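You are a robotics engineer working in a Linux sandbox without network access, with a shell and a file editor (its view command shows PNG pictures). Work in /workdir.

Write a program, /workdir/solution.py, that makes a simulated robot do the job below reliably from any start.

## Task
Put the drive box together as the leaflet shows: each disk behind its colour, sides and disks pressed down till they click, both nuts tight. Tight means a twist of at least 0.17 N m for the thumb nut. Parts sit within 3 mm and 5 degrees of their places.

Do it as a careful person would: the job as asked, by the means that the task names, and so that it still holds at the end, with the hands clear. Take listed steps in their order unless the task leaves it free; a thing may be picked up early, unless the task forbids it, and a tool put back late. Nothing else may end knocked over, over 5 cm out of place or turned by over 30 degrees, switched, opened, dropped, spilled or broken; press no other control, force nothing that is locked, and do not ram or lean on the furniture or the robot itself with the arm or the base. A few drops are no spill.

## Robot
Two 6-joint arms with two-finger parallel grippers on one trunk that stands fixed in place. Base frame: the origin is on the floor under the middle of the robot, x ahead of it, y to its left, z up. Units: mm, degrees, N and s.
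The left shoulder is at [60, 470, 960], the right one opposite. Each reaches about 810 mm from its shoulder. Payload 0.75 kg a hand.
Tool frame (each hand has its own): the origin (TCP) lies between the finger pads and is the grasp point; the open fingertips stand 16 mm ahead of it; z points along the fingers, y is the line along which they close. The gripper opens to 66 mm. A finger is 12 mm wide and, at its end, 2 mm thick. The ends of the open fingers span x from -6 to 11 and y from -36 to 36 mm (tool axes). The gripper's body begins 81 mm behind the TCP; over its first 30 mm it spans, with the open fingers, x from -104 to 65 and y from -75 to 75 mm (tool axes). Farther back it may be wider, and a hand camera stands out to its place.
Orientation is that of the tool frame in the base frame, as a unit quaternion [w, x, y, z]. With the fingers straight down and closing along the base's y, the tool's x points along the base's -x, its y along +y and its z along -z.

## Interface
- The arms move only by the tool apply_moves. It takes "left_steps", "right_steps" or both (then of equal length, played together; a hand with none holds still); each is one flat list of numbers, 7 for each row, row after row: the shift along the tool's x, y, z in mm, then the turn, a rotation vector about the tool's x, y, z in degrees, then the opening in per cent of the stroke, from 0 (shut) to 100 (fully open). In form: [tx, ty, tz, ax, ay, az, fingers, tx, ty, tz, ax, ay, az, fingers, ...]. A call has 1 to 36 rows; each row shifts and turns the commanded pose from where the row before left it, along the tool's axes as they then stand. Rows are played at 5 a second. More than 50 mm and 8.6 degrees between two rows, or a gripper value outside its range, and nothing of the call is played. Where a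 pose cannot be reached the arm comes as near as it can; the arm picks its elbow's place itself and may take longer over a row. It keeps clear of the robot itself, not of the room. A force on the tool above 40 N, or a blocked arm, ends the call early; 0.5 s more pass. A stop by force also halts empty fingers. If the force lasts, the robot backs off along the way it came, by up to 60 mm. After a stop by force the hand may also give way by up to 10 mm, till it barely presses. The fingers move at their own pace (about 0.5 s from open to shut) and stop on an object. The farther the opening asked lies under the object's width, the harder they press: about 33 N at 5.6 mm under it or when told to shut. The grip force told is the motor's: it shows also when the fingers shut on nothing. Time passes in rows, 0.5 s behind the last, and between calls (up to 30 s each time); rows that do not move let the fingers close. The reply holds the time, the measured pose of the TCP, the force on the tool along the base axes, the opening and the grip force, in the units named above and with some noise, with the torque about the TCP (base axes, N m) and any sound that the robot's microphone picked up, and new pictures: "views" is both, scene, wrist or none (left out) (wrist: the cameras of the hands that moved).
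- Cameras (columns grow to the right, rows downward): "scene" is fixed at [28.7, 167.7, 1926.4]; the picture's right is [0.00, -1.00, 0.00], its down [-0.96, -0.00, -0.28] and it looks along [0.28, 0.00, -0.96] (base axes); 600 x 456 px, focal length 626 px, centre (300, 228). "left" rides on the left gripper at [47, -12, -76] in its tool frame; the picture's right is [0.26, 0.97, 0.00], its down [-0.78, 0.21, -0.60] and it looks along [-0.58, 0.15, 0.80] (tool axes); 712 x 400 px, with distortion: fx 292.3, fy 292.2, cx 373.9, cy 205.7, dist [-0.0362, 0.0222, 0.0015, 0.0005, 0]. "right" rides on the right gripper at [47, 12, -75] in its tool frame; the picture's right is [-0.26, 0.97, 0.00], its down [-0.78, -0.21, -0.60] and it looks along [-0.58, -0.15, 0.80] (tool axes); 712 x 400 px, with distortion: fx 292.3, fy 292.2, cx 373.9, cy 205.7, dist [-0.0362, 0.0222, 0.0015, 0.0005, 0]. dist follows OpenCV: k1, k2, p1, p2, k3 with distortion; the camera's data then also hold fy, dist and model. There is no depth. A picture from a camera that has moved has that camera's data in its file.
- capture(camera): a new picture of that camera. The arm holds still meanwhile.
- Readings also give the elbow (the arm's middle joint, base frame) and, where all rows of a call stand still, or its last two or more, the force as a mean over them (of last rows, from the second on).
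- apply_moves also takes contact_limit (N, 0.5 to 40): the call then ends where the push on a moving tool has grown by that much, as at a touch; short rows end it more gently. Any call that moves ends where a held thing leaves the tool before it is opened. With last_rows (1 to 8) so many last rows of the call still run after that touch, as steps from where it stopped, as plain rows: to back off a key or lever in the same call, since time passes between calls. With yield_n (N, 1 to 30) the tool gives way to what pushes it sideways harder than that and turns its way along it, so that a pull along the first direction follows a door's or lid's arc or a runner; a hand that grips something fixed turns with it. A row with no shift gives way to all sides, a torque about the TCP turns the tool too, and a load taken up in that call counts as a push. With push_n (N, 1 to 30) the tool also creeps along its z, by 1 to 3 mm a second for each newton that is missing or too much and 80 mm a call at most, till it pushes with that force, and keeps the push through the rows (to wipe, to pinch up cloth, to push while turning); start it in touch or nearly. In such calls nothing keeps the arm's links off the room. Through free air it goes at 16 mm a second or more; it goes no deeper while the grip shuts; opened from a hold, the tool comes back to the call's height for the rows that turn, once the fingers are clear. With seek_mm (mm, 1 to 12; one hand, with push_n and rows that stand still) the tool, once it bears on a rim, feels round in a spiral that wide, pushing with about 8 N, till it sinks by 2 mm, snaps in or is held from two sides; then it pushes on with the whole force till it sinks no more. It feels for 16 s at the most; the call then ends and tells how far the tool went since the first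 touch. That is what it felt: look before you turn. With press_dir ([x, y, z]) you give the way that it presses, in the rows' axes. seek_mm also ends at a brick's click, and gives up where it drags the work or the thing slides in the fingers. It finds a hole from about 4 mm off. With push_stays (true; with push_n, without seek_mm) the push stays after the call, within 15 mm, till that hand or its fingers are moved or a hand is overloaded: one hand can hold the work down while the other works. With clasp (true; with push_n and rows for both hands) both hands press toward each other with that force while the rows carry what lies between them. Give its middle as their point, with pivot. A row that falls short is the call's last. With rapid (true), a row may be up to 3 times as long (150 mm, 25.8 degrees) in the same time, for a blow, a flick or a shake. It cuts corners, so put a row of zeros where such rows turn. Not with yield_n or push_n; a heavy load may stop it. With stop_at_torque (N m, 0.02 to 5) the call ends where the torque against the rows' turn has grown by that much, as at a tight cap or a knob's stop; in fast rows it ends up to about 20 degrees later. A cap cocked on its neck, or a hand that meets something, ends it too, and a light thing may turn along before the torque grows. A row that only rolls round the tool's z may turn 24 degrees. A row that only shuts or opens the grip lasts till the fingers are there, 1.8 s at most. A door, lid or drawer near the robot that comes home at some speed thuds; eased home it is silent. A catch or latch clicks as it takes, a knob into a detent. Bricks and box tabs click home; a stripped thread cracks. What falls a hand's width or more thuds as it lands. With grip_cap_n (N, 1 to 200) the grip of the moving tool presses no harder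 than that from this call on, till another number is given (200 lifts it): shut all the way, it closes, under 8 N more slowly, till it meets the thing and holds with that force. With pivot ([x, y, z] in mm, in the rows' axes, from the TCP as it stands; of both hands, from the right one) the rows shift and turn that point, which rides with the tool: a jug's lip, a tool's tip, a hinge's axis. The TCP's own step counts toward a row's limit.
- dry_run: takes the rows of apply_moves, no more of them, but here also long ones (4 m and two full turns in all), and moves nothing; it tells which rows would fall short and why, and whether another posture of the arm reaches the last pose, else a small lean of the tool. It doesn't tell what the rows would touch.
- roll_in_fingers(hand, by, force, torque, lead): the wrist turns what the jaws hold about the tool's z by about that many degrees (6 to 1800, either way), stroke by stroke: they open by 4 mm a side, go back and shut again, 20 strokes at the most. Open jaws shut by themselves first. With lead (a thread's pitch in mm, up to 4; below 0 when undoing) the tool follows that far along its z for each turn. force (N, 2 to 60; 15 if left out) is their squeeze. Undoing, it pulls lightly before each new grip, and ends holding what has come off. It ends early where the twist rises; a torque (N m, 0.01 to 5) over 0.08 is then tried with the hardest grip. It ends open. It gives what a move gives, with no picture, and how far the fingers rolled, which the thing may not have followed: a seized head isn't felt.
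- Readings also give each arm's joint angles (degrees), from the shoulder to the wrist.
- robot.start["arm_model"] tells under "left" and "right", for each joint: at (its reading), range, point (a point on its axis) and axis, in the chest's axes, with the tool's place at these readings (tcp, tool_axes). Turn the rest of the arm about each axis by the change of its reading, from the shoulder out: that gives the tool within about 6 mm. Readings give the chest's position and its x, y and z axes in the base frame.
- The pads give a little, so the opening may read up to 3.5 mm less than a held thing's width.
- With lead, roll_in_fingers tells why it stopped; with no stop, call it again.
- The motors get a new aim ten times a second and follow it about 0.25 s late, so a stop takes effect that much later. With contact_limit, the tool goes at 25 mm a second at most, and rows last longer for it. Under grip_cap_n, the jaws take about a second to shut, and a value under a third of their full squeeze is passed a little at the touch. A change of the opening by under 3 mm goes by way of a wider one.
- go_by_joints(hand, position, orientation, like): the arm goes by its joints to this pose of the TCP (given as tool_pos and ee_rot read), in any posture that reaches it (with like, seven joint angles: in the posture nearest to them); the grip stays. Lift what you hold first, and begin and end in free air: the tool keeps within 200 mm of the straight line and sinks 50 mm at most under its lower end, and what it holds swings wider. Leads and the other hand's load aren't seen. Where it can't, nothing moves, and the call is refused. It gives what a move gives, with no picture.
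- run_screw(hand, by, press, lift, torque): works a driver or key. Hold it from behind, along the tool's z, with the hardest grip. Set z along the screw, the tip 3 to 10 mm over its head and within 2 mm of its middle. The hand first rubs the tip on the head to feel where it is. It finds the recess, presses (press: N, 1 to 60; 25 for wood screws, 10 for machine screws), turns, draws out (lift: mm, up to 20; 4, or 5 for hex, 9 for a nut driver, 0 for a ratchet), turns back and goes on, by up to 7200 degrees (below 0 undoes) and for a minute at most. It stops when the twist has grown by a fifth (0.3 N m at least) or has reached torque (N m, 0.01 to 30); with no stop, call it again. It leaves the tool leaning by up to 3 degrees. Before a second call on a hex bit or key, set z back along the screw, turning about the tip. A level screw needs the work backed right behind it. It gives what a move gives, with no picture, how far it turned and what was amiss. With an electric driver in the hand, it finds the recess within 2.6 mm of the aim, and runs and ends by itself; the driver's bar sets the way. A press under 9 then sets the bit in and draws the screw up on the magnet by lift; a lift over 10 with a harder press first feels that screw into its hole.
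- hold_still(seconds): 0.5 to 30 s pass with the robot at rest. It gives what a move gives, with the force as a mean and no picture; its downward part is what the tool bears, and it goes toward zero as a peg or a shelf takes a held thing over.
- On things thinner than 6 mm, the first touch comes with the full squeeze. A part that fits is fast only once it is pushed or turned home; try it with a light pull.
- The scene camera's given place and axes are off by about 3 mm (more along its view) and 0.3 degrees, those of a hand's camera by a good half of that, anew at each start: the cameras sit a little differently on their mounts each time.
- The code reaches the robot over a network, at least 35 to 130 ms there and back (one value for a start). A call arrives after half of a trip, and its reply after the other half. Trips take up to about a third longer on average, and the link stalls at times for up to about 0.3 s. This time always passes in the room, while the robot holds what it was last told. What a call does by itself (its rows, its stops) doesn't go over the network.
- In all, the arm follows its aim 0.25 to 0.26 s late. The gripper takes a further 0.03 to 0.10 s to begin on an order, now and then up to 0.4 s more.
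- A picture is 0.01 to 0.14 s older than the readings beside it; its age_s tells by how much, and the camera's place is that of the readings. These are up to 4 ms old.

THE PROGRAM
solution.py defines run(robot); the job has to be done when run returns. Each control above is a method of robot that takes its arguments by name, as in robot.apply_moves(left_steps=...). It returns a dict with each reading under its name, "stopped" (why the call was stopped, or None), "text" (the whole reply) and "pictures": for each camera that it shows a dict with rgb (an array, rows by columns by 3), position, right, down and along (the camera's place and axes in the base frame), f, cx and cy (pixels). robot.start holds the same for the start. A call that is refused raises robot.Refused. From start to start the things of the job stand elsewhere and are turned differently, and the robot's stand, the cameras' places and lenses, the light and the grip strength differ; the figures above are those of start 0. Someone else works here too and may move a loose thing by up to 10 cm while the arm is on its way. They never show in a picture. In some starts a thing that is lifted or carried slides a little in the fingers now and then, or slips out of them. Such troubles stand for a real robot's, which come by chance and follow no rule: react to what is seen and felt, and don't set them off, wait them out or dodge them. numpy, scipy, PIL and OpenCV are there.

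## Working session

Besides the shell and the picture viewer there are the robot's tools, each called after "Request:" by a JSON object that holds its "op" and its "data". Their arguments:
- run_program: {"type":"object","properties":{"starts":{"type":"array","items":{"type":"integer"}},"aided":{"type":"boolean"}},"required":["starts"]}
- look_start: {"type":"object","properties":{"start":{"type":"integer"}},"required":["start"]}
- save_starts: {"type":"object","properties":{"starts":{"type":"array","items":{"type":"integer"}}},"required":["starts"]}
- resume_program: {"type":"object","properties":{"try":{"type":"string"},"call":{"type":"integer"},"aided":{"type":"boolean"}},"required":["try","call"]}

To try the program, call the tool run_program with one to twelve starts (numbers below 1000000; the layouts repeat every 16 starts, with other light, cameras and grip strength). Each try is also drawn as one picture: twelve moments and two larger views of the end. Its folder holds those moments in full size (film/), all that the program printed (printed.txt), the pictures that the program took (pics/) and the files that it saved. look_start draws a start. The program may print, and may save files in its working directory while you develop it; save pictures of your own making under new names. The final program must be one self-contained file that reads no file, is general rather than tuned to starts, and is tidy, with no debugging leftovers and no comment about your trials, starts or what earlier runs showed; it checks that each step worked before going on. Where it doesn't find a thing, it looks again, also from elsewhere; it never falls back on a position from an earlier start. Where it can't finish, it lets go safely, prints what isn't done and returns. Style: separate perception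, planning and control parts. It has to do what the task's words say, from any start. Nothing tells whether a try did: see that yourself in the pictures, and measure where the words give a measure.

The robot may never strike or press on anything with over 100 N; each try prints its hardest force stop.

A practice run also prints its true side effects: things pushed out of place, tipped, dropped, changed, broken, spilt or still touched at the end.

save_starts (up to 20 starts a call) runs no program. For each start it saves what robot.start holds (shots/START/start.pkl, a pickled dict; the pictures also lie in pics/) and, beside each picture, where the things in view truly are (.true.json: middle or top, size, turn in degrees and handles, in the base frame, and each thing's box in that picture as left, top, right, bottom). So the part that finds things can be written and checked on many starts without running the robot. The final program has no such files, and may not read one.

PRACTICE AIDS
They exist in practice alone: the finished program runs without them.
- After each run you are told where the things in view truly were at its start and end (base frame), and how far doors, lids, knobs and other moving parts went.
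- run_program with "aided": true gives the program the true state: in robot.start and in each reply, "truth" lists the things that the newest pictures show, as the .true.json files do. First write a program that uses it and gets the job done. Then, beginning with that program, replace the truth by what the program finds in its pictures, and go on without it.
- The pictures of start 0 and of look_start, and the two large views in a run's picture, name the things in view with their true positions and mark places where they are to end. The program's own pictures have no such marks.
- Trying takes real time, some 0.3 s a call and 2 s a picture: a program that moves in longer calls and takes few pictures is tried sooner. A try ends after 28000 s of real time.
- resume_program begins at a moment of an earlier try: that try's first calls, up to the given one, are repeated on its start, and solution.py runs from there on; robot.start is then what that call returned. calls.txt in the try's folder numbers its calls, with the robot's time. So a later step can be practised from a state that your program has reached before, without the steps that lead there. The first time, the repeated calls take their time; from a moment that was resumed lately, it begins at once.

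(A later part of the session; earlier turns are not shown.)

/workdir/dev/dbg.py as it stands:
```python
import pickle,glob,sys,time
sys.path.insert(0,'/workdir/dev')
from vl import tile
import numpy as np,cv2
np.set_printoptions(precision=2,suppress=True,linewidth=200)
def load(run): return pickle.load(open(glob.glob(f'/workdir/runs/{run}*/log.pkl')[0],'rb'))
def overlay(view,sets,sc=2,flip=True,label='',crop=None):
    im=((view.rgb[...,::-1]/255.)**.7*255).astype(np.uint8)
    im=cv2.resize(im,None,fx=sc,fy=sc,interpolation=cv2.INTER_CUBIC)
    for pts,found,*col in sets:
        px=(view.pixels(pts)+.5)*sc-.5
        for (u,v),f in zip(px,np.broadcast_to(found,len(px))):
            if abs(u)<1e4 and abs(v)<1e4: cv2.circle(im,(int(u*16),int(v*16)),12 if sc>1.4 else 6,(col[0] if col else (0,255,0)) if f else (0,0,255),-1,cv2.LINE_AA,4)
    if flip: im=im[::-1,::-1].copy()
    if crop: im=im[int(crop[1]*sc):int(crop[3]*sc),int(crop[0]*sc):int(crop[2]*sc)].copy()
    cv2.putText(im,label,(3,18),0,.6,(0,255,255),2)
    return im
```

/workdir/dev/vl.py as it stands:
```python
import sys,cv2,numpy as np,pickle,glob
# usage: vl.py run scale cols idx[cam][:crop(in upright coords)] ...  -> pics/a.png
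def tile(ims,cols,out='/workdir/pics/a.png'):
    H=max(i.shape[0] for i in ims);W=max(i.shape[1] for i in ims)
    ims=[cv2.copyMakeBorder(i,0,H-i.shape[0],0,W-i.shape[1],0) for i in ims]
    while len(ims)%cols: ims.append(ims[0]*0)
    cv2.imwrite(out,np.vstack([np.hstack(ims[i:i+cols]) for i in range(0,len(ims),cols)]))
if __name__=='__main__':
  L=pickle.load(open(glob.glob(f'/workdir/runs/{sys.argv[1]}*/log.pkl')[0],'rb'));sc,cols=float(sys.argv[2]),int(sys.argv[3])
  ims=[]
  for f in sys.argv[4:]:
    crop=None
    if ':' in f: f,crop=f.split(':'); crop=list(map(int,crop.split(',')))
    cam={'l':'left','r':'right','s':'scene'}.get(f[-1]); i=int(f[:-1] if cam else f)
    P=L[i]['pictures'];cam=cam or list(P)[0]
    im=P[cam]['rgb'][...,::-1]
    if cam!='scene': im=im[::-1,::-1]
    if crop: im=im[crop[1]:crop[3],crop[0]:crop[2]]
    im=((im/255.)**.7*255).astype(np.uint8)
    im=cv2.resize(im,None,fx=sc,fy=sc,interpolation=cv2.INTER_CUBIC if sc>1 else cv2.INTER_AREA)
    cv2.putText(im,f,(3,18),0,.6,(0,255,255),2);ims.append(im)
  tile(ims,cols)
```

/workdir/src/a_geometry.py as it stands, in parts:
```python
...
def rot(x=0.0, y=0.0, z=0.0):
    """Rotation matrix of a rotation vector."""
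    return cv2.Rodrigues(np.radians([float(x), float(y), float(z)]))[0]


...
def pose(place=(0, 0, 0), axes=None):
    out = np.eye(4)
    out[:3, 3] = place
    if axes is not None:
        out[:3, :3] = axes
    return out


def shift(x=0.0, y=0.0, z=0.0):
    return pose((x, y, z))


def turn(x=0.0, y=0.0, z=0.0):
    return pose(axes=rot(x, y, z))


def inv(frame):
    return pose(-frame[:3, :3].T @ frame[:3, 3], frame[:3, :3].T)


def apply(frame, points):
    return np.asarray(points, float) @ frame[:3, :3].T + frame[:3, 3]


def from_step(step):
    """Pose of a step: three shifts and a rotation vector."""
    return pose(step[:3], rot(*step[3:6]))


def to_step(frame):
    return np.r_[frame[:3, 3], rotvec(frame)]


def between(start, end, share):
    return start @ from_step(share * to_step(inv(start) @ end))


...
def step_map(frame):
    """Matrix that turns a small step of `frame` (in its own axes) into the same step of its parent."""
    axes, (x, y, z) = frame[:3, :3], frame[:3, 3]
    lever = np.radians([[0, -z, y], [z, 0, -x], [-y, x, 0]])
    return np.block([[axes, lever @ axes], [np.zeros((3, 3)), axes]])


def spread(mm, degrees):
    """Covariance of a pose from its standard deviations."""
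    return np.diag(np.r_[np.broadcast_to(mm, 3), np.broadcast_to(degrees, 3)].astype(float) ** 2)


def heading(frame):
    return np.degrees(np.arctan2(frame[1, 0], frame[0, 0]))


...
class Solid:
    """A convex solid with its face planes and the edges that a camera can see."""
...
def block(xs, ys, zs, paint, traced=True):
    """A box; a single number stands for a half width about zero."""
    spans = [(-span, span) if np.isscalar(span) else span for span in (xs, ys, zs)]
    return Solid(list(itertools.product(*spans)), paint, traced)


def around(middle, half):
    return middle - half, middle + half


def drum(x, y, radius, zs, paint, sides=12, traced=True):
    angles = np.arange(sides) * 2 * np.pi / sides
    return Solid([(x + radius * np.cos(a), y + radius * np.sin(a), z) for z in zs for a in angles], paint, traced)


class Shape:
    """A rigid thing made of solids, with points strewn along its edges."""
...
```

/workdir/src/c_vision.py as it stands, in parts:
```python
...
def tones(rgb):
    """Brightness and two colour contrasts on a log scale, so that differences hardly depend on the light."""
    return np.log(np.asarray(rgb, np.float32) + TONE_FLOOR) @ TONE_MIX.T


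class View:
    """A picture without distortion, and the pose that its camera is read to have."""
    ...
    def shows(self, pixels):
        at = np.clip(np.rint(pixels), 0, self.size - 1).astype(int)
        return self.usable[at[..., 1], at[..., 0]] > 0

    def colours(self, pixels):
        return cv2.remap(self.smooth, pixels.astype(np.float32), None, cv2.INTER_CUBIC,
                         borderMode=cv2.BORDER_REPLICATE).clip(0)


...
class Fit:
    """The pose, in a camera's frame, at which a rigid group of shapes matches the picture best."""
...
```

View /workdir/pics/a.png

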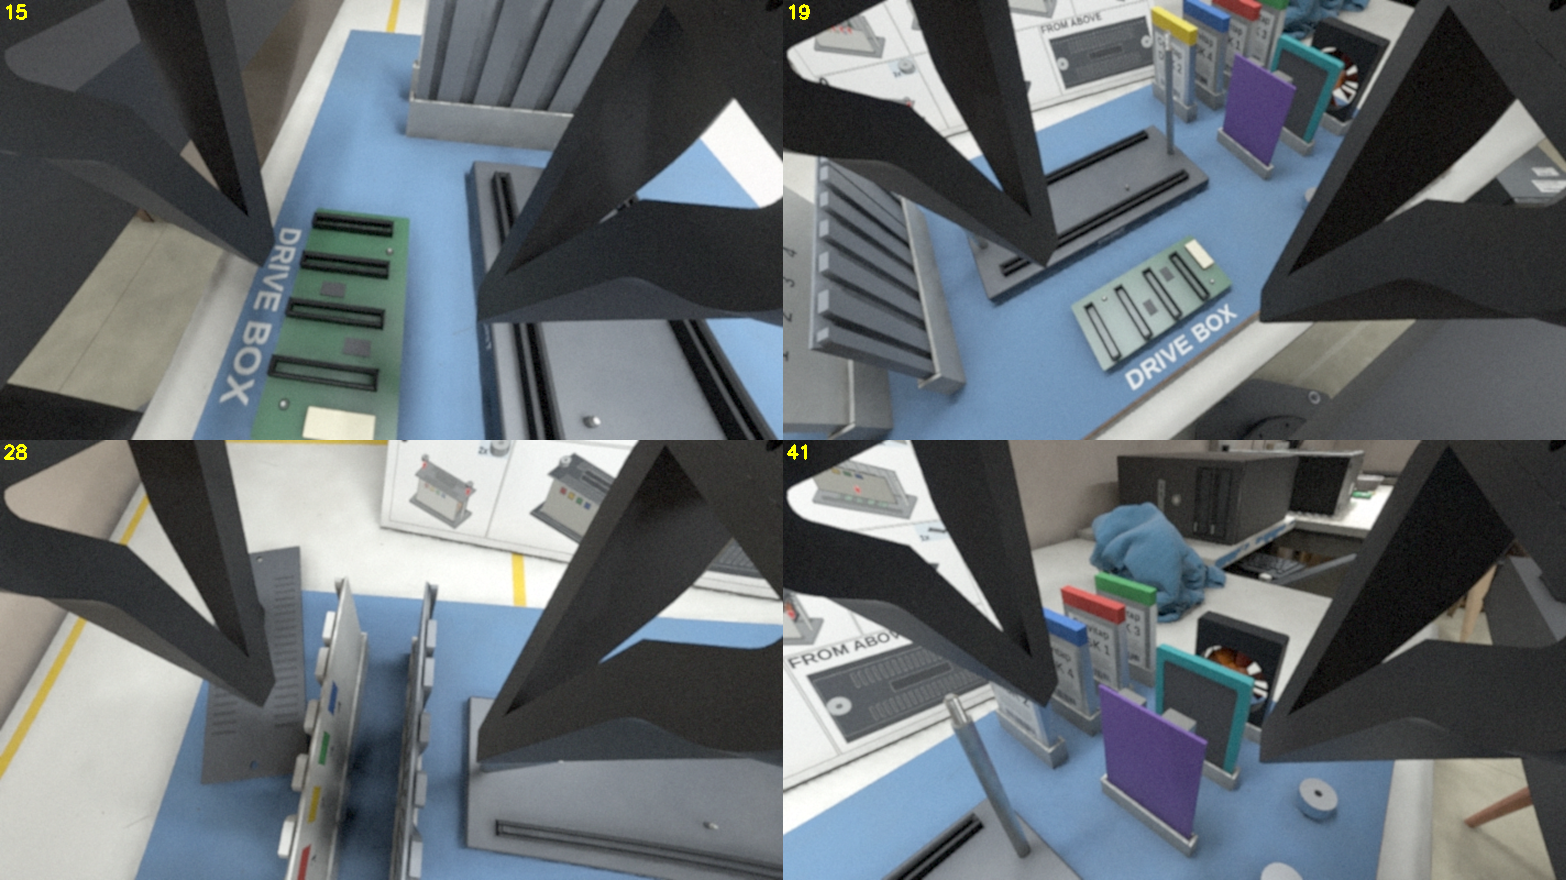

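```bash
cd /workdir; cat > src/b_kit.py <<'E'


# =====================================================================================================
# The kit. The board frame has its origin on the job board, under the middle of the box's base
# =====================================================================================================

PAINT = {  # colours of faces that look up, and of the others
    'table': ((200, 200, 190), (200, 200, 190)), 'board': ((70, 110, 155), (90, 70, 50)),
    'base': ((90, 92, 98), (30, 40, 52)), 'black': ((22, 22, 24), (12, 12, 13)),
    'steel': ((200, 200, 200), (80, 100, 115)), 'holder': ((170, 170, 165), (100, 102, 102)),
    'circuit': ((55, 105, 65), (25, 55, 35)), 'cream': ((225, 220, 185), (110, 110, 85)),
    'grey': ((130, 135, 145), (72, 78, 88)), 'white': ((220, 220, 215), (130, 130, 125)),
    'aluminium': ((170, 175, 178), (120, 130, 138)), 'red': ((200, 70, 70), (130, 30, 30)),
    'yellow': ((240, 210, 60), (170, 140, 20)), 'green': ((70, 165, 85), (30, 105, 45)),
    'blue': ((65, 110, 210), (25, 60, 135)), 'purple': ((140, 100, 190), (60, 35, 100)),
    'teal': ((70, 180, 175), (20, 110, 110)), 'fan': ((55, 55, 58), (22, 22, 23)),
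    'mesh': ((45, 45, 45), (40, 40, 42)), 'lid': ((70, 73, 80), (35, 37, 40)),
    'finger': ((20, 20, 20), (20, 20, 20))}

TABLE_Z = -12.0
USUAL_BOARD_HEIGHT = 752.0
BOARD_XS, BOARD_HALF_Y = (-173.8, 143.8), 339.0
BASE_TOP, RAIL_TOP, RAIL_X = 14.0, 22.0, 37.1
POST_Y, POST_TOP, STUD_TOP = 100.0, 124.5, 137.5
PANEL_HEIGHT, DISK_HEIGHT, CARD_HEIGHT, LID_THICKNESS = 110.0, 106.0, 100.0, 3.0
PANEL_TOP = BASE_TOP + PANEL_HEIGHT
NUT_RADIUS, NUT_HEIGHT = 12.0, 16.0
BAYS = {'red': 54.0, 'yellow': 28.0, 'green': 2.0, 'blue': -24.0}
DISK_RACKS = {'yellow': -160.0, 'blue': -202.0, 'red': -244.0, 'green': -286.0}
RIBS = ((90, 81.5), (74.5, 59.3), (48.7, 33.3), (22.7, 7.3), (-3.3, -18.7), (-29.3, -46.5), (-49.5, -68), (-84, -90))


def trough(x, y, outer, inner, zs, paint):
    """Four walls round a slot; `outer` and `inner` are half widths along x and y."""
    if outer[0] > outer[1]:
        return [wall for s in (-1, 1) for wall in (
            block(around(x, outer[0]), (y + s * inner[1], y + s * outer[1]), zs, paint),
            block((x + s * inner[0], x + s * outer[0]), around(y, inner[1]), zs, paint))]
    return [wall for s in (-1, 1) for wall in (
        block((x + s * inner[0], x + s * outer[0]), around(y, outer[1]), zs, paint),
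        block(around(x, inner[0]), (y + s * inner[1], y + s * outer[1]), zs, paint))]


def board_shape():
    solids = [block(1000, 1500, (-40, TABLE_Z), 'table', traced=False),
              block(BOARD_XS, BOARD_HALF_Y, (TABLE_Z, 0), 'board'),
              block(51.15, 111.4, (0, BASE_TOP), 'base')]
    for s in (-1, 1):
        solids += trough(s * RAIL_X, 0, (4.9, 93.4), (1.8, 91.4), (BASE_TOP, 21.8), 'black')
        solids += [drum(0, s * POST_Y, 4, (BASE_TOP, POST_TOP), 'steel'),
                   drum(0, s * POST_Y, 2.4, (POST_TOP, 134), 'steel')]
    racks = [(80, y, 7.85) for y in DISK_RACKS.values()] + [(-40, -166, 3.7), (-40, -226, 6.1), (-40, -286, 10.5)]
    solids += [block(around(x, 38.1), around(y, half), (0, 21.75), 'holder') for x, y, half in racks]
    solids += [block(around(-5, 93.6), ys, (0, 31.9), 'holder') for ys in ((146.3, 160), (195.4, 208.9))]
    return Shape(solids)


def backplane_shape():
    solids = [block(28, 58, (0, 2), 'circuit'), block((-7, 19), (-55, -45), (2, 7.8), 'cream')]
    for y in BAYS.values():
        solids += trough(-4, y - 8, (22.9, 4), (21.3, 2.2), (2, 8.3), 'black')
    return Shape(solids)


def panel_shape(inward, paint, swatches=()):
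    solids = [block(0.7, 90, (0, PANEL_HEIGHT - 0.2), paint)]
    for left, right in RIBS:
        profile = ((left, 12), (right, 12), (left, 106.5), (right, 106.5), (left - 1.66, 110), (right + 1.66, 110))
        solids.append(Solid([(inward * x, y, z) for x in (0.7, 6.47) for y, z in profile], paint))
    solids += [block((-0.8, 0), around(BAYS[colour], 8), (84, 100), colour) for colour in swatches]
    return Shape(solids)


def disk_shape(colour):
    return Shape([block(35, 4.8, (6, 92.1), 'aluminium'), block(35, 4.85, (92.1, DISK_HEIGHT), colour)])


def controller_shape():
    plugs = [block((s * 7.7, s * 24), (-9.1, -1), (87.3, CARD_HEIGHT), 'steel') for s in (-1, 1)]
    return Shape([block(35, 1, (0, CARD_HEIGHT), 'purple'), *plugs])


def filter_shape():
    return Shape([block(34.85, 3.1, (0, CARD_HEIGHT), 'teal'), block(28, 3.15, (7.5, 92.3), 'mesh')])


def fan_shape():
    return Shape([block(34.85, 7.5, (0, CARD_HEIGHT), 'fan')])


def lid_shape():
    return Shape([block(42, 110, (0, LID_THICKNESS), 'lid'), block(7, 40, (LID_THICKNESS, 21), 'lid')])


def nut_shape():
    return Shape([drum(0, 0, NUT_RADIUS, (0, NUT_HEIGHT), 'steel', sides=24),
                  drum(0, 0, 2.5, (1, NUT_HEIGHT + 0.05), 'black')])


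def kit_list():
    """Name, shape, pose in its rack (None where it lies about loose) and pose in the box, in the leaflet's order."""
    parts = [('backplane', backplane_shape(), shift(-120, 0, 8.3), shift(0, 8, BASE_TOP)),
             ('rear panel', panel_shape(-1, 'grey'), shift(-5, 155.8) @ turn(z=90), shift(RAIL_X, 0, BASE_TOP)),
             ('front panel', panel_shape(1, 'white', BAYS), shift(-5, 199.2) @ turn(z=90), shift(-RAIL_X, 0, BASE_TOP))]
    parts += [(colour + ' disk', disk_shape(colour), shift(80, DISK_RACKS[colour]), shift(0, y, BASE_TOP + 2))
              for colour, y in BAYS.items()]
    parts += [('controller', controller_shape(), shift(-40, -166) @ turn(x=2), shift(0, -48, BASE_TOP)),
              ('filter', filter_shape(), shift(-40, -226), shift(0, 78, BASE_TOP)),
              ('fan', fan_shape(), shift(-40, -286), shift(0, -76, BASE_TOP)),
              ('lid', lid_shape(), None, shift(0, 0, POST_TOP))]
    return parts + [(name, nut_shape(), None, shift(0, y, POST_TOP + LID_THICKNESS))
                    for name, y in (('left nut', POST_Y), ('right nut', -POST_Y))]


# =====================================================================================================
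# The robot: kinematics of an arm and the shape of a hand
# =====================================================================================================

SIDES = ('left', 'right')
OTHER = {'left': 'right', 'right': 'left'}
SHOULDER = {'left': np.array([60, 470, 960.0]), 'right': np.array([60, -470, 960.0])}
JOINT_SIGNS = {'left': np.array([-1, 1, 1, -1, 1, -1]), 'right': np.ones(6)}
CAMERA_MOUNT = {'left': from_step([47.4, -12.2, -76.45, -31.2, -23.97, 72.41]),
                'right': from_step([47.4, 12.2, -76.45, -25.7, -33.33, 100.8])}
UPPER_ARM, FOREARM, HAND_LENGTH = np.array([59.55, 0, 300]), 300.0, 199.7
FLANGE = rot(y=90)
STROKE = 66.0


def aimed(place, yaw=0.0, pitch=0.0, roll=0.0):
    """Tool pose with the fingers down, then swung ahead by `pitch` and turned left by `yaw`."""
    return pose(place, rot(z=yaw) @ rot(y=180 - pitch) @ rot(z=roll))


def arm_chain(joints):
    """A point on each joint's axis, the axes, and the tool's pose, all as seen from the shoulder."""
    upper = rot(z=joints[0]) @ rot(y=joints[1])
    fore = upper @ rot(y=joints[2] - 90) @ rot(x=joints[3])
    hand = fore @ rot(y=joints[4]) @ rot(x=joints[5]) @ FLANGE
    elbow = upper @ UPPER_ARM
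    wrist = elbow + FOREARM * fore[:, 0]
    points = np.array([np.zeros(3), np.zeros(3), elbow, wrist, wrist, wrist])
    axes = np.array([(0, 0, 1), upper[:, 1], upper[:, 1], fore[:, 0], fore[:, 1], hand[:, 2]])
    return points, axes, pose(wrist + HAND_LENGTH * hand[:, 2], hand)


def arm_joints(tool):
    """Joint angles for a tool pose that is given from the shoulder. Beyond its reach the arm is straight."""
    wrist = tool[:3, 3] - HAND_LENGTH * tool[:3, 2]
    far, upper = np.linalg.norm(wrist), np.linalg.norm(UPPER_ARM)
    at_shoulder, at_wrist = np.degrees(np.arccos(np.clip(
        [(upper ** 2 + far ** 2 - FOREARM ** 2) / (2 * upper * far),
         (FOREARM ** 2 + far ** 2 - upper ** 2) / (2 * FOREARM * far)], -1, 1)))
    waist, rise = np.degrees([np.arctan2(wrist[1], wrist[0]), np.arcsin(wrist[2] / far)])
    shoulder = 90 - rise - at_shoulder - np.degrees(np.arctan2(UPPER_ARM[0], UPPER_ARM[2]))
    elbow = 90 - rise + at_wrist - shoulder
    rest = (rot(z=waist) @ rot(y=shoulder + elbow - 90)).T @ tool[:3, :3] @ FLANGE.T
    hand = np.arctan2(rest[1, 0], -rest[2, 0]), np.arccos(np.clip(rest[0, 0], -1, 1)), np.arctan2(*rest[0, 1:])
    return np.r_[waist, shoulder, elbow, np.degrees(hand)]


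def arm_levers(joints, point=(0, 0, 0)):
    """Shift (mm) and turn (degrees) of a point in the tool's frame for a degree of each joint, along the base axes."""
    points, axes, tool = arm_chain(joints)
    return np.vstack([np.radians(np.cross(axes, apply(tool, point) - points)).T, axes.T])


def gravity_torques(joints):
    points, axes, tool = arm_chain(joints)
    centres = np.array([0.65 * points[2], points[2] + 180 * axes[3], apply(tool, (-12, 0, 90 - HAND_LENGTH))])
    weights = np.outer([0.8, 0.7, 0.8], (0, 0, -9.81e-3))
    first_link = (0, 0, 1, 2, 2, 2)
    return np.array([np.cross(centres[k:] - point, weights[k:]).sum(0) @ axis
                     for point, axis, k in zip(points, axes, first_link)])


def finger_shape(outward):
    """A finger, with the inner face of its tip at y = 0."""
    tip = [(x, y, 16) for x in (-1.5, 8.3) for y in (-0.16, 2.0)]
    waist = [(15.7, 17.5, -20), (15.0, 3.3, -20), (-14.2, 3.35, -20), (-9.0, 17.5, -20)]
    root = [(28.5, 5.5, -48), (28.5, 28, -48), (20.5, 5.5, -62), (20.5, 35, -62), (-34, 6, -76), (-26, 38, -76)]
    mirror = np.array([1, outward, 1])
    return Shape([Solid(np.array(tip + waist) * mirror, 'finger'),
                  Solid(np.array(waist + root) * mirror, 'finger', traced=False)])


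FINGERS = {outward: finger_shape(outward) for outward in (-1, 1)}


def fingers_at(width):
    """Both fingers as (shape, pose in the tool's frame)."""
    return [(shape, shift(y=outward * width / 2)) for outward, shape in FINGERS.items()]
E
cat > t1.py <<'E'
for f in('src/a_geometry.py','src/b_kit.py','src/c_vision.py','dev/dbg.py'): exec(open(f).read())
L=load('006');ims=[]
true={'left':(44.1,-12.1,-74.5),'right':(46.6,12.4,-74.5)}
idx=[i for i,l in enumerate(L) if l['tag']=='fing']
print(idx)
for i in [idx[k] for k in(6,8,9,11,12,16)]:
    h=list(L[i]['pictures'])[0];v=View(L[i]['pictures'][h]);M=CAMERA_MOUNT[h].copy();M[:3,3]=true[h]
    w=L[i][h+'_width']
    q=arm_joints(shift(*-SHOULDER[h])@v.read@inv(CAMERA_MOUNT[h]));print(q*JOINT_SIGNS[h],L[i][h+'_joint angles'],arm_chain(q)[2][:3,3]+SHOULDER[h],L[i][h+'_tool_pos'])
    sets=[]
    for S,T in fingers_at(w):
        S2=Shape([Solid(s.corners,'finger') for s in S.solids]);P=apply(inv(M)@T,S2.points);sets.append((P[P[:,2]>5],True))
    ims.append(overlay(v,sets,1.1,label=f'{h} {w}'))
tile(ims,2)
E
python3 t1.py
```

```text
[3, 4, 5, 6, 7, 8, 10, 11, 12, 13, 14, 15, 180, 181, 182, 183, 184, 185]
[-12.73  39.16  68.78   1.44  72.04 -36.74] [-12.7, 39.2, 0.0, 68.7, 1.5, 72.1, -36.8] [569.35 580.16 862.92] [569.4, 579.7, 863.0]
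[-12.73  39.28  68.6    1.45  72.29 -36.71] [-12.7, 39.3, 0.0, 68.5, 1.5, 72.4, -36.7] [569.22 580.11 862.78] [569.2, 579.6, 863.0]
[-12.73  39.32  68.52   1.44  72.41 -36.69] [-12.7, 39.3, 0.0, 68.4, 1.5, 72.5, -36.7] [569.11 580.11 862.81] [569.1, 579.6, 863.1]
[-12.71  39.33  68.54   1.44  72.3  -36.66] [-12.7, 39.4, 0.0, 68.4, 1.5, 72.4, -36.7] [569.41 579.93 862.57] [569.4, 579.6, 862.8]
[ 21.35  -5.84 138.9    0.56  46.88  80.62] [21.4, -5.8, 0.0, 138.9, 0.6, 46.9, 80.6] [ 290.6  -378.33  860.  ] [290.8, -378.1, 859.9]
[ 21.4   -5.96 139.25   0.61  46.6   80.77] [21.4, -5.9, 0.0, 139.2, 0.6, 46.6, 80.7] [ 289.22 -378.49  859.16] [289.6, -378.7, 859.3]
```

View /workdir/pics/a.png

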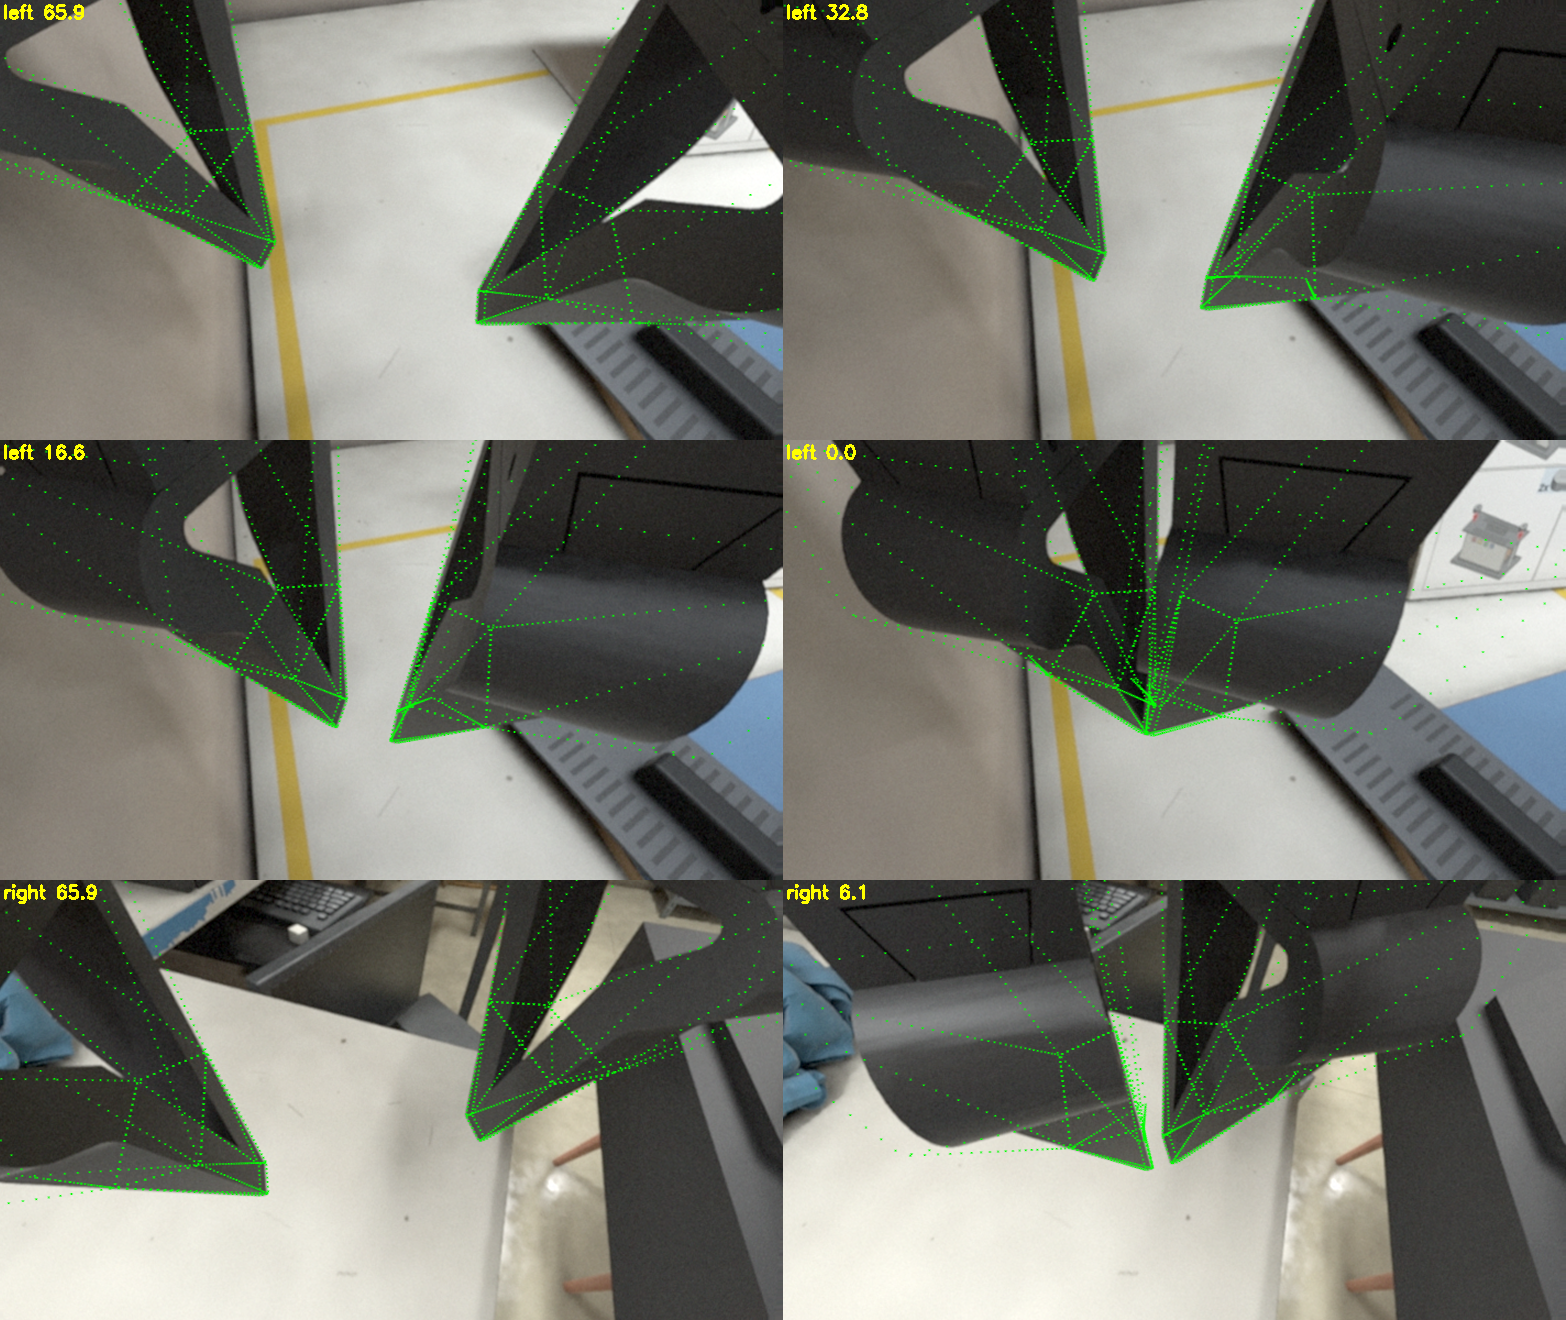

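```bash
cd /workdir; cat > t1.py <<'E'
for f in('src/a_geometry.py','src/b_kit.py','src/c_vision.py','dev/dbg.py'): exec(open(f).read())
np.set_printoptions(precision=3)
for run in('003','004','005','006'):
  L=load(run)
  for h in SIDES:
    D=[];E=[];G=[]
    for l in L:
        if h+'_tool_pos' not in l: continue
        T=pose(l[h+'_tool_pos'],Rotation.from_quat(np.roll(l[h+'_ee_rot'],-1)).as_matrix())
        Tq=pose(SHOULDER[h])@arm_chain(np.delete(l[h+'_joint angles'],2)*JOINT_SIGNS[h])[2]
        E.append(to_step(inv(T)@Tq))
        if h in l.get('pictures',{}):
            p=l['pictures'][h];R=pose(p['position'],Rotation.from_matrix(np.c_[p['right'],p['down'],p['along']]).as_matrix())
            D.append(to_step(inv(T)@R@inv(CAMERA_MOUNT[h])));G.append(to_step(inv(Tq)@R@inv(CAMERA_MOUNT[h])))
    print(run,h,len(D),'cam-tool',np.mean(D,0),np.std(D,0),'\n   cam-fk',np.mean(G,0),np.std(G,0),'\n   fk-tool',np.mean(E,0),np.std(E,0))
E
python3 t1.py
```

```text
003 left 14 cam-tool [-0.004 -0.114  0.093 -0.007 -0.008  0.02 ] [0.188 0.155 0.118 0.051 0.039 0.032] 
   cam-fk [-0.156 -0.08  -0.001  0.003 -0.077 -0.015] [0.228 0.324 0.287 0.031 0.059 0.041] 
   fk-tool [ 0.152 -0.034  0.094 -0.011  0.07   0.035] [0.223 0.316 0.255 0.061 0.071 0.054]
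003 right 1 cam-tool [-0.274 -0.35  -0.028 -0.059  0.011 -0.038] [0. 0. 0. 0. 0. 0.] 
   cam-fk [-0.223 -0.373 -0.018  0.036 -0.119  0.038] [0. 0. 0. 0. 0. 0.] 
   fk-tool [ 0.108 -0.068 -0.121 -0.029  0.096 -0.091] [0.122 0.097 0.158 0.062 0.03  0.015]
004 left 50 cam-tool [-0.564  0.071 -0.183  0.013  0.072  0.033] [0.426 0.291 0.204 0.053 0.044 0.047] 
   cam-fk [-0.658  0.057 -0.149  0.019  0.019  0.007] [0.53  0.342 0.213 0.045 0.039 0.05 ] 
   fk-tool [ 0.14   0.029 -0.013 -0.007  0.055  0.024] [0.245 0.234 0.21  0.058 0.061 0.058]
004 right 16 cam-tool [-0.167  0.914 -0.107 -0.005 -0.007  0.015] [0.54  0.248 0.199 0.032 0.047 0.049] 
   cam-fk [-0.17   0.967  0.037 -0.007 -0.017  0.063] [0.525 0.34  0.271 0.04  0.052 0.043] 
   fk-tool [ 0.223  0.099 -0.309 -0.028  0.054 -0.061] [0.386 0.207 0.31  0.073 0.05  0.048]
005 left 51 cam-tool [-0.084  0.051  0.067 -0.018  0.015 -0.   ] [0.464 0.359 0.189 0.061 0.064 0.047] 
   cam-fk [-0.158  0.072  0.07  -0.02  -0.032 -0.043] [0.451 0.399 0.32  0.054 0.053 0.043] 
   fk-tool [ 0.083 -0.03  -0.021  0.003  0.049  0.046] [0.253 0.232 0.269 0.056 0.061 0.056]
005 right 15 cam-tool [-0.213  0.522 -0.116 -0.014 -0.065 -0.016] [0.401 0.234 0.14  0.047 0.05  0.035] 
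   cam-fk [-0.222  0.543 -0.126 -0.028 -0.1    0.019] [0.407 0.333 0.239 0.045 0.042 0.043] 
   fk-tool [-0.026 -0.094 -0.045 -0.022  0.051 -0.065] [0.168 0.181 0.186 0.099 0.061 0.049]
006 left 13 cam-tool [-0.073  0.391  0.173 -0.028  0.028 -0.001] [0.275 0.07  0.134 0.055 0.034 0.062] 
   cam-fk [-0.024  0.521  0.228 -0.075 -0.003 -0.057] [0.415 0.261 0.351 0.027 0.04  0.024] 
   fk-tool [ 0.066 -0.01  -0.092  0.009  0.042  0.044] [0.285 0.277 0.292 0.064 0.055 0.056]
006 right 7 cam-tool [ 0.216 -0.184  0.035 -0.055  0.009 -0.016] [0.202 0.15  0.111 0.056 0.037 0.038] 
   cam-fk [-0.04  -0.162 -0.009 -0.016 -0.018  0.046] [0.171 0.131 0.164 0.031 0.026 0.025] 
   fk-tool [-0.138 -0.081 -0.283  0.041  0.001 -0.06 ] [0.162 0.206 0.168 0.057 0.046 0.018]
```

```bash
cd /workdir; cat > src/d_world.py <<'E'


# =====================================================================================================
# Perception, part 2: calibrating the arms and keeping track of the parts
# =====================================================================================================

def fuse(state, covariance, predict, fit, noise):
    """Kalman update of `state` by a fit; `predict` maps a state to the fitted frame."""
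    soften = np.linalg.inv(np.eye(6) + fit.information @ noise)
    information, pull = soften @ fit.information, soften @ fit.pull
    guess = state
    for _ in range(3):
        miss, slope = linearise(predict, guess, fit.frame)
        gain = covariance @ slope.T @ np.linalg.inv(np.eye(6) + information @ slope @ covariance @ slope.T)
        better = state + gain @ (pull - information @ (miss + slope @ (state - guess)))
        settled, guess = np.abs(better - guess).max() < 0.2, better
        if settled:
            break
    covariance = covariance - gain @ information @ slope @ covariance
    return guess, (covariance + covariance.T) / 2


def linearise(predict, state, frame):
    """The step from `frame` to the predicted frame, and how it changes with the state."""
    back = inv(frame)
    miss = to_step(back @ predict(state))
    return miss, np.array([to_step(back @ predict(state + nudge)) - miss for nudge in 0.01 * np.eye(len(state))]).T * 100


def seen_as(frame, covariance):
    """Turns the covariance of a camera's pose into that of a frame which it sees."""
    carry = step_map(inv(frame))
    return carry @ covariance @ carry.T


class Calibration:
    """The board's place, and for each arm the errors of its foot, its joint readings and its camera's mount."""
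    FIRST = {'left': 4, 'right': 22}
    ARM_DOUBT = [3, 3, 3, 0.4, 0.4, 0.4, 0.8, 0.8, 1, 2.5, 2.5, 4.5, 2, 2, 2, 0.2, 0.2, 0.2]
    ARM_DRIFT = [0.05, 0.05, 0.05, 0, 0, 0, 0.003, 0.005, 0.005, 0.02, 0.02, 0.02, 0.02, 0.02, 0.02, 0, 0, 0]

    def __init__(self):
        self.state = np.r_[0, 0, USUAL_BOARD_HEIGHT, 0, np.zeros(36)]
        self.covariance = np.diag(np.r_[np.zeros(4), self.ARM_DOUBT, self.ARM_DOUBT] ** 2)

    def set_board(self, frame):
        self.state[:4] = *frame[:3, 3], heading(frame)
        self.covariance[:4], self.covariance[:, :4] = 0, 0
        self.covariance[:4, :4] = np.diag([8.0, 8.0, 8.0, 1.0]) ** 2

    def doubt_board(self, mm):
        """Allows for the board having slid by about that much."""
        self.covariance[:4, :4] += np.diag([mm, mm, 0, mm / 5]) ** 2

    def drift(self, side):
        index = self.FIRST[side] + np.arange(18)
        self.covariance[index, index] += np.square(self.ARM_DRIFT)
        self.doubt_board(0.1)

    def _errors(self, side, state):
        return (self.state if state is None else state)[self.FIRST[side]:][:18].reshape(3, 6)

    def board(self, state=None):
        x, y, z, yaw = (self.state if state is None else state)[:4]
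        return pose((x, y, z), rot(z=yaw))

    def shoulder(self, side, state=None):
        return inv(self.board(state)) @ pose(SHOULDER[side]) @ from_step(self._errors(side, state)[0])

    def mount(self, side, state=None):
        return CAMERA_MOUNT[side] @ from_step(self._errors(side, state)[2])

    def tool(self, side, joints, state=None):
        """Where the tool truly is, in the board frame, at these joint readings."""
        return self.shoulder(side, state) @ arm_chain(joints + self._errors(side, state)[1])[2]

    def joints(self, side, tool):
        """The joint readings at which the tool truly has this pose."""
        return arm_joints(inv(self.shoulder(side)) @ tool) - self._errors(side, None)[1]

    def expect(self, predict):
        frame = predict(self.state)
        slope = linearise(predict, self.state, frame)[1]
        return frame, slope @ self.covariance @ slope.T

    def update(self, predict, fit, noise):
        self.state, self.covariance = fuse(self.state, self.covariance, predict, fit, noise)


class Part:
    """A part of the kit. Its pose is in the board frame or, while a hand holds it, in that tool's frame."""

    def __init__(self, name, shape, rack, seat):
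        self.name, self.shape, self.rack, self.seat = name, shape, rack, seat
        self.pose, self.doubt, self.hand = rack, spread(0.5, 0.5), None
        self.landmark = rack is not None

    def put(self, place, doubt, hand=None, landmark=False):
        self.pose, self.doubt, self.hand, self.landmark = place, doubt, hand, landmark


class Sight:
    """A picture together with the pose of the board in its camera."""

    def __init__(self, camera, view, frame, score):
        self.camera, self.view, self.frame, self.score = camera, view, frame, score


def plan_view(view, frame, xs, ys, z):
    """Tones of a grid of points on a level plane, which of them the picture shows, and the points in the camera."""
    points = apply(frame, np.stack(np.broadcast_arrays(xs[:, None], ys[None, :], z), axis=-1))
    pixels = view.pixels(points).clip(-1e4, 1e4)
    return tones(view.colours(pixels)), view.shows(pixels) & (points[..., 2] > 20), points


def rectangle_kernel(half_x, half_y, yaw, cell, border):
    """+1 inside a turned rectangle and -1 on a border round it."""
    reach = int(np.hypot(half_x + border, half_y + border) / cell)
    x, y = np.mgrid[-reach:reach + 1, -reach:reach + 1] * cell
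    cos, sin = np.cos(np.radians(yaw)), np.sin(np.radians(yaw))
    outside = np.maximum(np.abs(cos * x + sin * y) - half_x, np.abs(cos * y - sin * x) - half_y)
    return np.where(outside < 0, 1, np.where(outside < border, -1, 0)).astype(np.float32)


def guess_board(view):
    """The board's pose in the base frame, from the blue rectangle that it makes in the scene camera's picture."""
    cell = 8.0
    xs, ys = np.arange(0, 1000, cell), np.arange(-900, 900, cell)
    tone, shown, _ = plan_view(view, inv(view.read), xs, ys, USUAL_BOARD_HEIGHT)
    white = np.median(tone[shown & (tone[..., 0] > np.percentile(tone[shown][:, 0], 75))], axis=0)
    blue = (np.clip((white - tone)[..., 1:].sum(-1) / 0.2 - 1, 0, 1) * shown).astype(np.float32)
    yaws = np.arange(-60, 61, 2.0)
    scores = np.array([cv2.filter2D(blue, -1, rectangle_kernel(np.ptp(BOARD_XS) / 2, BOARD_HALF_Y, yaw, cell, 24),
                                    borderType=cv2.BORDER_CONSTANT) for yaw in yaws])
    k, i, j = np.unravel_index(scores.argmax(), scores.shape)
    return pose((xs[i], ys[j], USUAL_BOARD_HEIGHT), rot(z=yaws[k])) @ shift(-np.mean(BOARD_XS))


class World:
    """All that is known of the board, the parts and the hands."""
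    GOOD_FIT = 0.5

    def __init__(self):
        self.calibration = Calibration()
        self.board = board_shape()
        self.parts = {entry[0]: Part(*entry) for entry in kit_list()}
        self.joints, self.width = {}, {}
        self.scene_camera = None

    def take_readings(self, reply):
        for side in SIDES:
            if side + '_tool_pos' in reply:
                angles = np.delete(reply[side + '_joint angles'], 2) * JOINT_SIGNS[side]
                place = np.array(reply[side + '_tool_pos']) - SHOULDER[side]
                read = pose(place, Rotation.from_quat(np.roll(reply[side + '_ee_rot'], -1)).as_matrix())
                self.joints[side] = arm_joints(between(read, pose(place, arm_chain(angles)[2][:3, :3]), 0.5))
                self.width[side] = reply[side + '_width']

    def tool(self, side):
        return self.calibration.tool(side, self.joints[side])

    def place(self, part):
        """A part's pose in the board frame."""
        return self.tool(part.hand) @ part.pose if part.hand else part.pose

    def landmarks(self):
        return [(self.board, np.eye(4))] + [(part.shape, part.pose) for part in self.parts.values() if part.landmark]

    def _hiders(self, camera, frame, parts):
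        """The given parts and the hands, save for the camera's own, as bodies in the camera's frame."""
        bodies = [(part.shape, frame @ self.place(part)) for part in parts if part.pose is not None]
        for side in SIDES:
            if side != camera:
                tool = frame @ self.tool(side)
                bodies += [(shape, tool @ place) for shape, place in [(HAND, np.eye(4)), *fingers_at(self.width[side])]]
        return bodies

    def _fit_board(self, camera, view, frame, covariance):
        others = [part for part in self.parts.values() if not part.landmark]
        return Fit(view, self.landmarks(), frame, covariance, self._hiders(camera, frame, others))

    def find_board(self, picture):
        """Finds the board anew in the scene camera's picture."""
        view = View(picture)
        guess = guess_board(view)
        self.calibration.set_board(guess)
        fit = self._fit_board('scene', view, inv(view.read) @ guess, spread(10, (0.4, 0.4, 1.5)))
        if fit.score > 0.35:
            self.calibration.set_board(view.read @ fit.frame)
        return Sight('scene', view, fit.frame, fit.score)

    def see_fingers(self, side, picture):
        """Refines the camera's mount by where the fingertips stand in its picture."""
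        def predict(state):
            return inv(self.calibration.mount(side, state))

        frame, covariance = self.calibration.expect(predict)
        fit = Fit(View(picture), fingers_at(self.width[side]), frame, covariance + spread(0.3, 0.05))
        if fit.score > self.GOOD_FIT:
            self.calibration.update(predict, fit, spread(0.15, 0.3))
        return fit.score > self.GOOD_FIT

    def see(self, side, picture):
        """Fits the board to a hand camera's picture, and refines the calibration by it."""
        def predict(state):
            return inv(self.calibration.tool(side, self.joints[side], state) @ self.calibration.mount(side, state))

        view = View(picture)
        view.blank([(shape, inv(self.calibration.mount(side)) @ place) for shape, place in fingers_at(self.width[side])])
        self.calibration.drift(side)
        frame, covariance = self.calibration.expect(predict)
        fit = self._fit_board(side, view, frame, covariance + seen_as(frame, spread(0.4, 0.15)))
        if fit.score < self.GOOD_FIT or fit.count < 40:
            return Sight(side, view, frame, 0.0)
        self.calibration.update(predict, fit, seen_as(fit.frame, spread(0.2, 0.06)))
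        return Sight(side, view, fit.frame, fit.score)

    def measure(self, part, sight):
        """Refines a part's pose by a picture. Tells how well the part matched, from 0 to 1."""
        if part.hand == sight.camera:
            carrier = inv(self.calibration.mount(part.hand))
        else:
            carrier = sight.frame @ (self.tool(part.hand) if part.hand else np.eye(4))
        frame = carrier @ part.pose
        others = [other for other in self.parts.values() if other is not part]
        hiders = [(self.board, sight.frame), *self._hiders(sight.camera, sight.frame, others)]
        noise = seen_as(frame, spread(0.1, 0.03))
        fit = Fit(sight.view, [(part.shape, np.eye(4))], frame, part.doubt + 4 * noise, hiders)
        if fit.score > self.GOOD_FIT:
            step, part.doubt = fuse(np.zeros(6), part.doubt, lambda step: frame @ from_step(step), fit, noise)
            part.pose = part.pose @ from_step(step)
        return fit.score
E
cat >> src/b_kit.py <<'E'
E
python3 - <<'E'
s=open('/workdir/src/b_kit.py').read()
s=s.replace("""FINGERS = {outward: finger_shape(outward) for outward in (-1, 1)}
""","""FINGERS = {outward: finger_shape(outward) for outward in (-1, 1)}
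HAND = Shape([block(xs, ys, zs, 'finger', traced=False) for xs, ys, zs in (
    ((-40, 35), 75, (-112, -78)), ((-104, -30), 28, (-150, -81)), ((25, 70), 38, (-110, -66)), (32, 40, (-225, -110)))])
""")
open('/workdir/src/b_kit.py','w').write(s)
s=open('/workdir/src/c_vision.py').read()
s=s.replace("""    def colours(self, pixels):""","""    def blank(self, bodies):
        \"\"\"Rules out the pixels that these bodies, given as (shape, pose in the camera), cover.\"\"\"
        for shape, frame in bodies:
            for solid in shape.solids:
                rim = cv2.convexHull(np.rint(self.pixels(apply(frame, solid.corners))).astype(np.int32))
                cv2.fillConvexPoly(self.usable, rim, 0)
                cv2.polylines(self.usable, [rim], True, 0, 7)

    def colours(self, pixels):""")
open('/workdir/src/c_vision.py','w').write(s)
E
cat > t1.py <<'E'
for f in('src/a_geometry.py','src/b_kit.py','src/c_vision.py','src/d_world.py','dev/dbg.py'): exec(open(f).read())
for s in range(16):
    d=pickle.load(open(f'shots/{s}/start.pkl','rb'));W=World();W.take_readings(d);t=time.time()
    g=guess_board(View(d['pictures']['scene']));S=W.find_board(d['pictures']['scene']);print(s,to_step(g)[[0,1,5]],W.calibration.state[:4],round(S.score,2),round(time.time()-t,1))
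L=load('005');W=World();W.take_readings(L[0]);W.find_board(L[0]['pictures']['scene'])
for i in [3,6,12,19,28,41,15,8,9,10,20,21,22,53,55,57,59,61,63]:
    l=L[i];W.take_readings(l);h=list(l['pictures'])[0];t=time.time();T0=W.tool(h)
    ok=W.see_fingers(h,l['pictures'][h]) if i in(3,6,12,53,55,57) else None
    S=W.see(h,l['pictures'][h]);C=W.calibration
    print(i,ok,round(S.score,2),round(time.time()-t,1),to_step(inv(T0)@W.tool(h)),C._errors(h,None)[1],C.mount(h)[:3,3])
E
python3 t1.py
```

```text
0 [423. 228.   0.] [422.12 223.92 758.4    0.15] 0.75 0.8
1 [414.99 132.52   2.  ] [420.44 135.08 749.04   0.38] 0.69 0.8
2 [463. 124.   0.] [465.81 121.37 752.18  -0.  ] 0.76 0.7
3 [471. 124.   0.] [468.88 124.17 748.65   0.05] 0.72 0.7
4 [463. 124.   0.] [466.87 122.15 751.6   -0.4 ] 0.83 0.6
5 [519. 116.   0.] [515.79 115.58 752.95   0.04] 0.8 0.7
6 [415. 124.   0.] [417.36 125.04 752.1    0.16] 0.7 0.8
7 [471. 124.   0.] [472.67 124.91 757.19  -0.  ] 0.83 1.0
8 [519. 180.   0.] [518.4  178.15 753.03  -0.01] 0.85 0.7
9 [471. 180.   0.] [472.69 181.79 751.29   0.05] 0.71 1.0
10 [455. 124.   0.] [458.85 126.81 749.13   0.08] 0.8 0.8
11 [375. 124.   0.] [376.43 125.39 752.22   0.07] 0.68 1.0
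12 [423. 228.   0.] [422.74 228.64 749.99  -0.19] 0.75 0.8
13 [463. 212.   0.] [468.73 220.62 748.45  -0.19] 0.78 0.8
14 [463. 124.   0.] [464.63 122.25 752.37   0.04] 0.83 0.7
15 [455. 116.   0.] [465.9  124.48 744.16  -0.1 ] 0.81 1.2
3 True 0.76 1.5 [-2.24 11.09  4.78 -1.74 -1.09  6.7 ] [-0.04  0.07  0.29  1.94  0.26  6.03] [ 44.22 -12.13 -74.54]
6 True 0.78 0.4 [-0.08  0.03 -0.62 -0.21  0.05 -0.07] [ 0.03 -0.37  0.64  1.71  0.19  6.12] [ 44.01 -12.11 -74.65]
12 True 0.76 0.3 [ 0.24  0.18  0.31 -0.01 -0.02  0.03] [-0.02 -0.23  0.66  1.75 -0.03  5.99] [ 44.03 -12.08 -74.62]
19 None 0.75 0.5 [-1.29 -1.38 -0.45 -0.08 -0.01 -0.04] [0.1  0.32 0.07 1.79 0.28 6.35] [ 44.04 -12.12 -74.65]
28 None 0.72 0.2 [-0.46 -0.58  0.44 -0.18  0.05 -0.02] [-0.02 -0.04  0.2   1.95  0.3   6.08] [ 44.   -12.31 -74.6 ]
41 None 0.8 0.2 [ 0.3   0.54  0.42 -0.08  0.05  0.06] [0.   0.05 0.31 1.9  0.2  6.2 ] [ 44.07 -12.29 -74.65]
15 None 0.82 0.4 [-0.06 -0.07 -0.13  0.08  0.01 -0.  ] [-0.02  0.11  0.38  1.95  0.08  6.15] [ 44.02 -12.23 -74.7 ]
8 None 0.82 0.2 [ 0.11  0.15 -0.04 -0.    0.   -0.02] [-0.01  0.09  0.34  1.95  0.14  6.14] [ 44.03 -12.21 -74.7 ]
9 None 0.78 0.2 [ 0.02  0.13 -0.15 -0.   -0.01  0.  ] [-0.02  0.07  0.39  1.95  0.1   6.15] [ 44.04 -12.19 -74.72]
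10 None 0.85 0.2 [-0.09  0.04 -0.03  0.02  0.   -0.02] [-0.    0.08  0.39  1.92  0.1   6.16] [ 44.03 -12.17 -74.72]
20 None 0.67 0.2 [-0.04 -0.32  0.2  -0.02  0.   -0.  ] [-0.02 -0.02  0.48  1.94  0.07  6.13] [ 44.02 -12.2  -74.71]
21 None 0.79 0.2 [-0.25 -0.07 -0.19  0.04  0.08 -0.01] [ 0.01  0.12  0.46  1.89 -0.02  6.14] [ 43.93 -12.29 -74.72]
22 None 0.78 0.1 [-0.14 -0.02  0.05  0.    0.06  0.03] [ 0.03  0.22  0.44  1.87 -0.04  6.17] [ 43.88 -12.32 -74.72]
53 True 0.75 0.9 [-5.04 -2.24  5.21 -1.29  1.44 -4.56] [ 0.09  0.24 -0.28 -0.26  1.7  -3.64] [ 46.61  12.12 -74.56]
55 True 0.75 0.5 [ 0.51  0.47  0.72  0.26  0.17 -0.05] [ 0.03 -0.32  0.06 -0.31  1.43 -3.73] [ 46.41  11.91 -74.72]
57 True 0.72 0.4 [ 0.13  0.02 -0.33 -0.06 -0.05 -0.02] [ 0.09 -0.43  0.1  -0.35  1.42 -3.64] [ 46.43  12.   -74.71]
59 None 0.71 0.2 [-0.13  0.1  -0.31 -0.04  0.07 -0.01] [ 0.08 -0.46  0.06 -0.38  1.46 -3.67] [ 46.47  12.1  -74.68]
61 None 0.71 0.1 [-0.36  0.02  0.2   0.06 -0.09  0.  ] [ 0.07 -0.44  0.01 -0.4   1.53 -3.69] [ 46.47  12.09 -74.68]
63 None 0.72 0.2 [ 0.08  0.1   0.13 -0.01  0.02  0.01] [ 0.06 -0.48  0.04 -0.38  1.53 -3.69] [ 46.48  12.09 -74.68]
```

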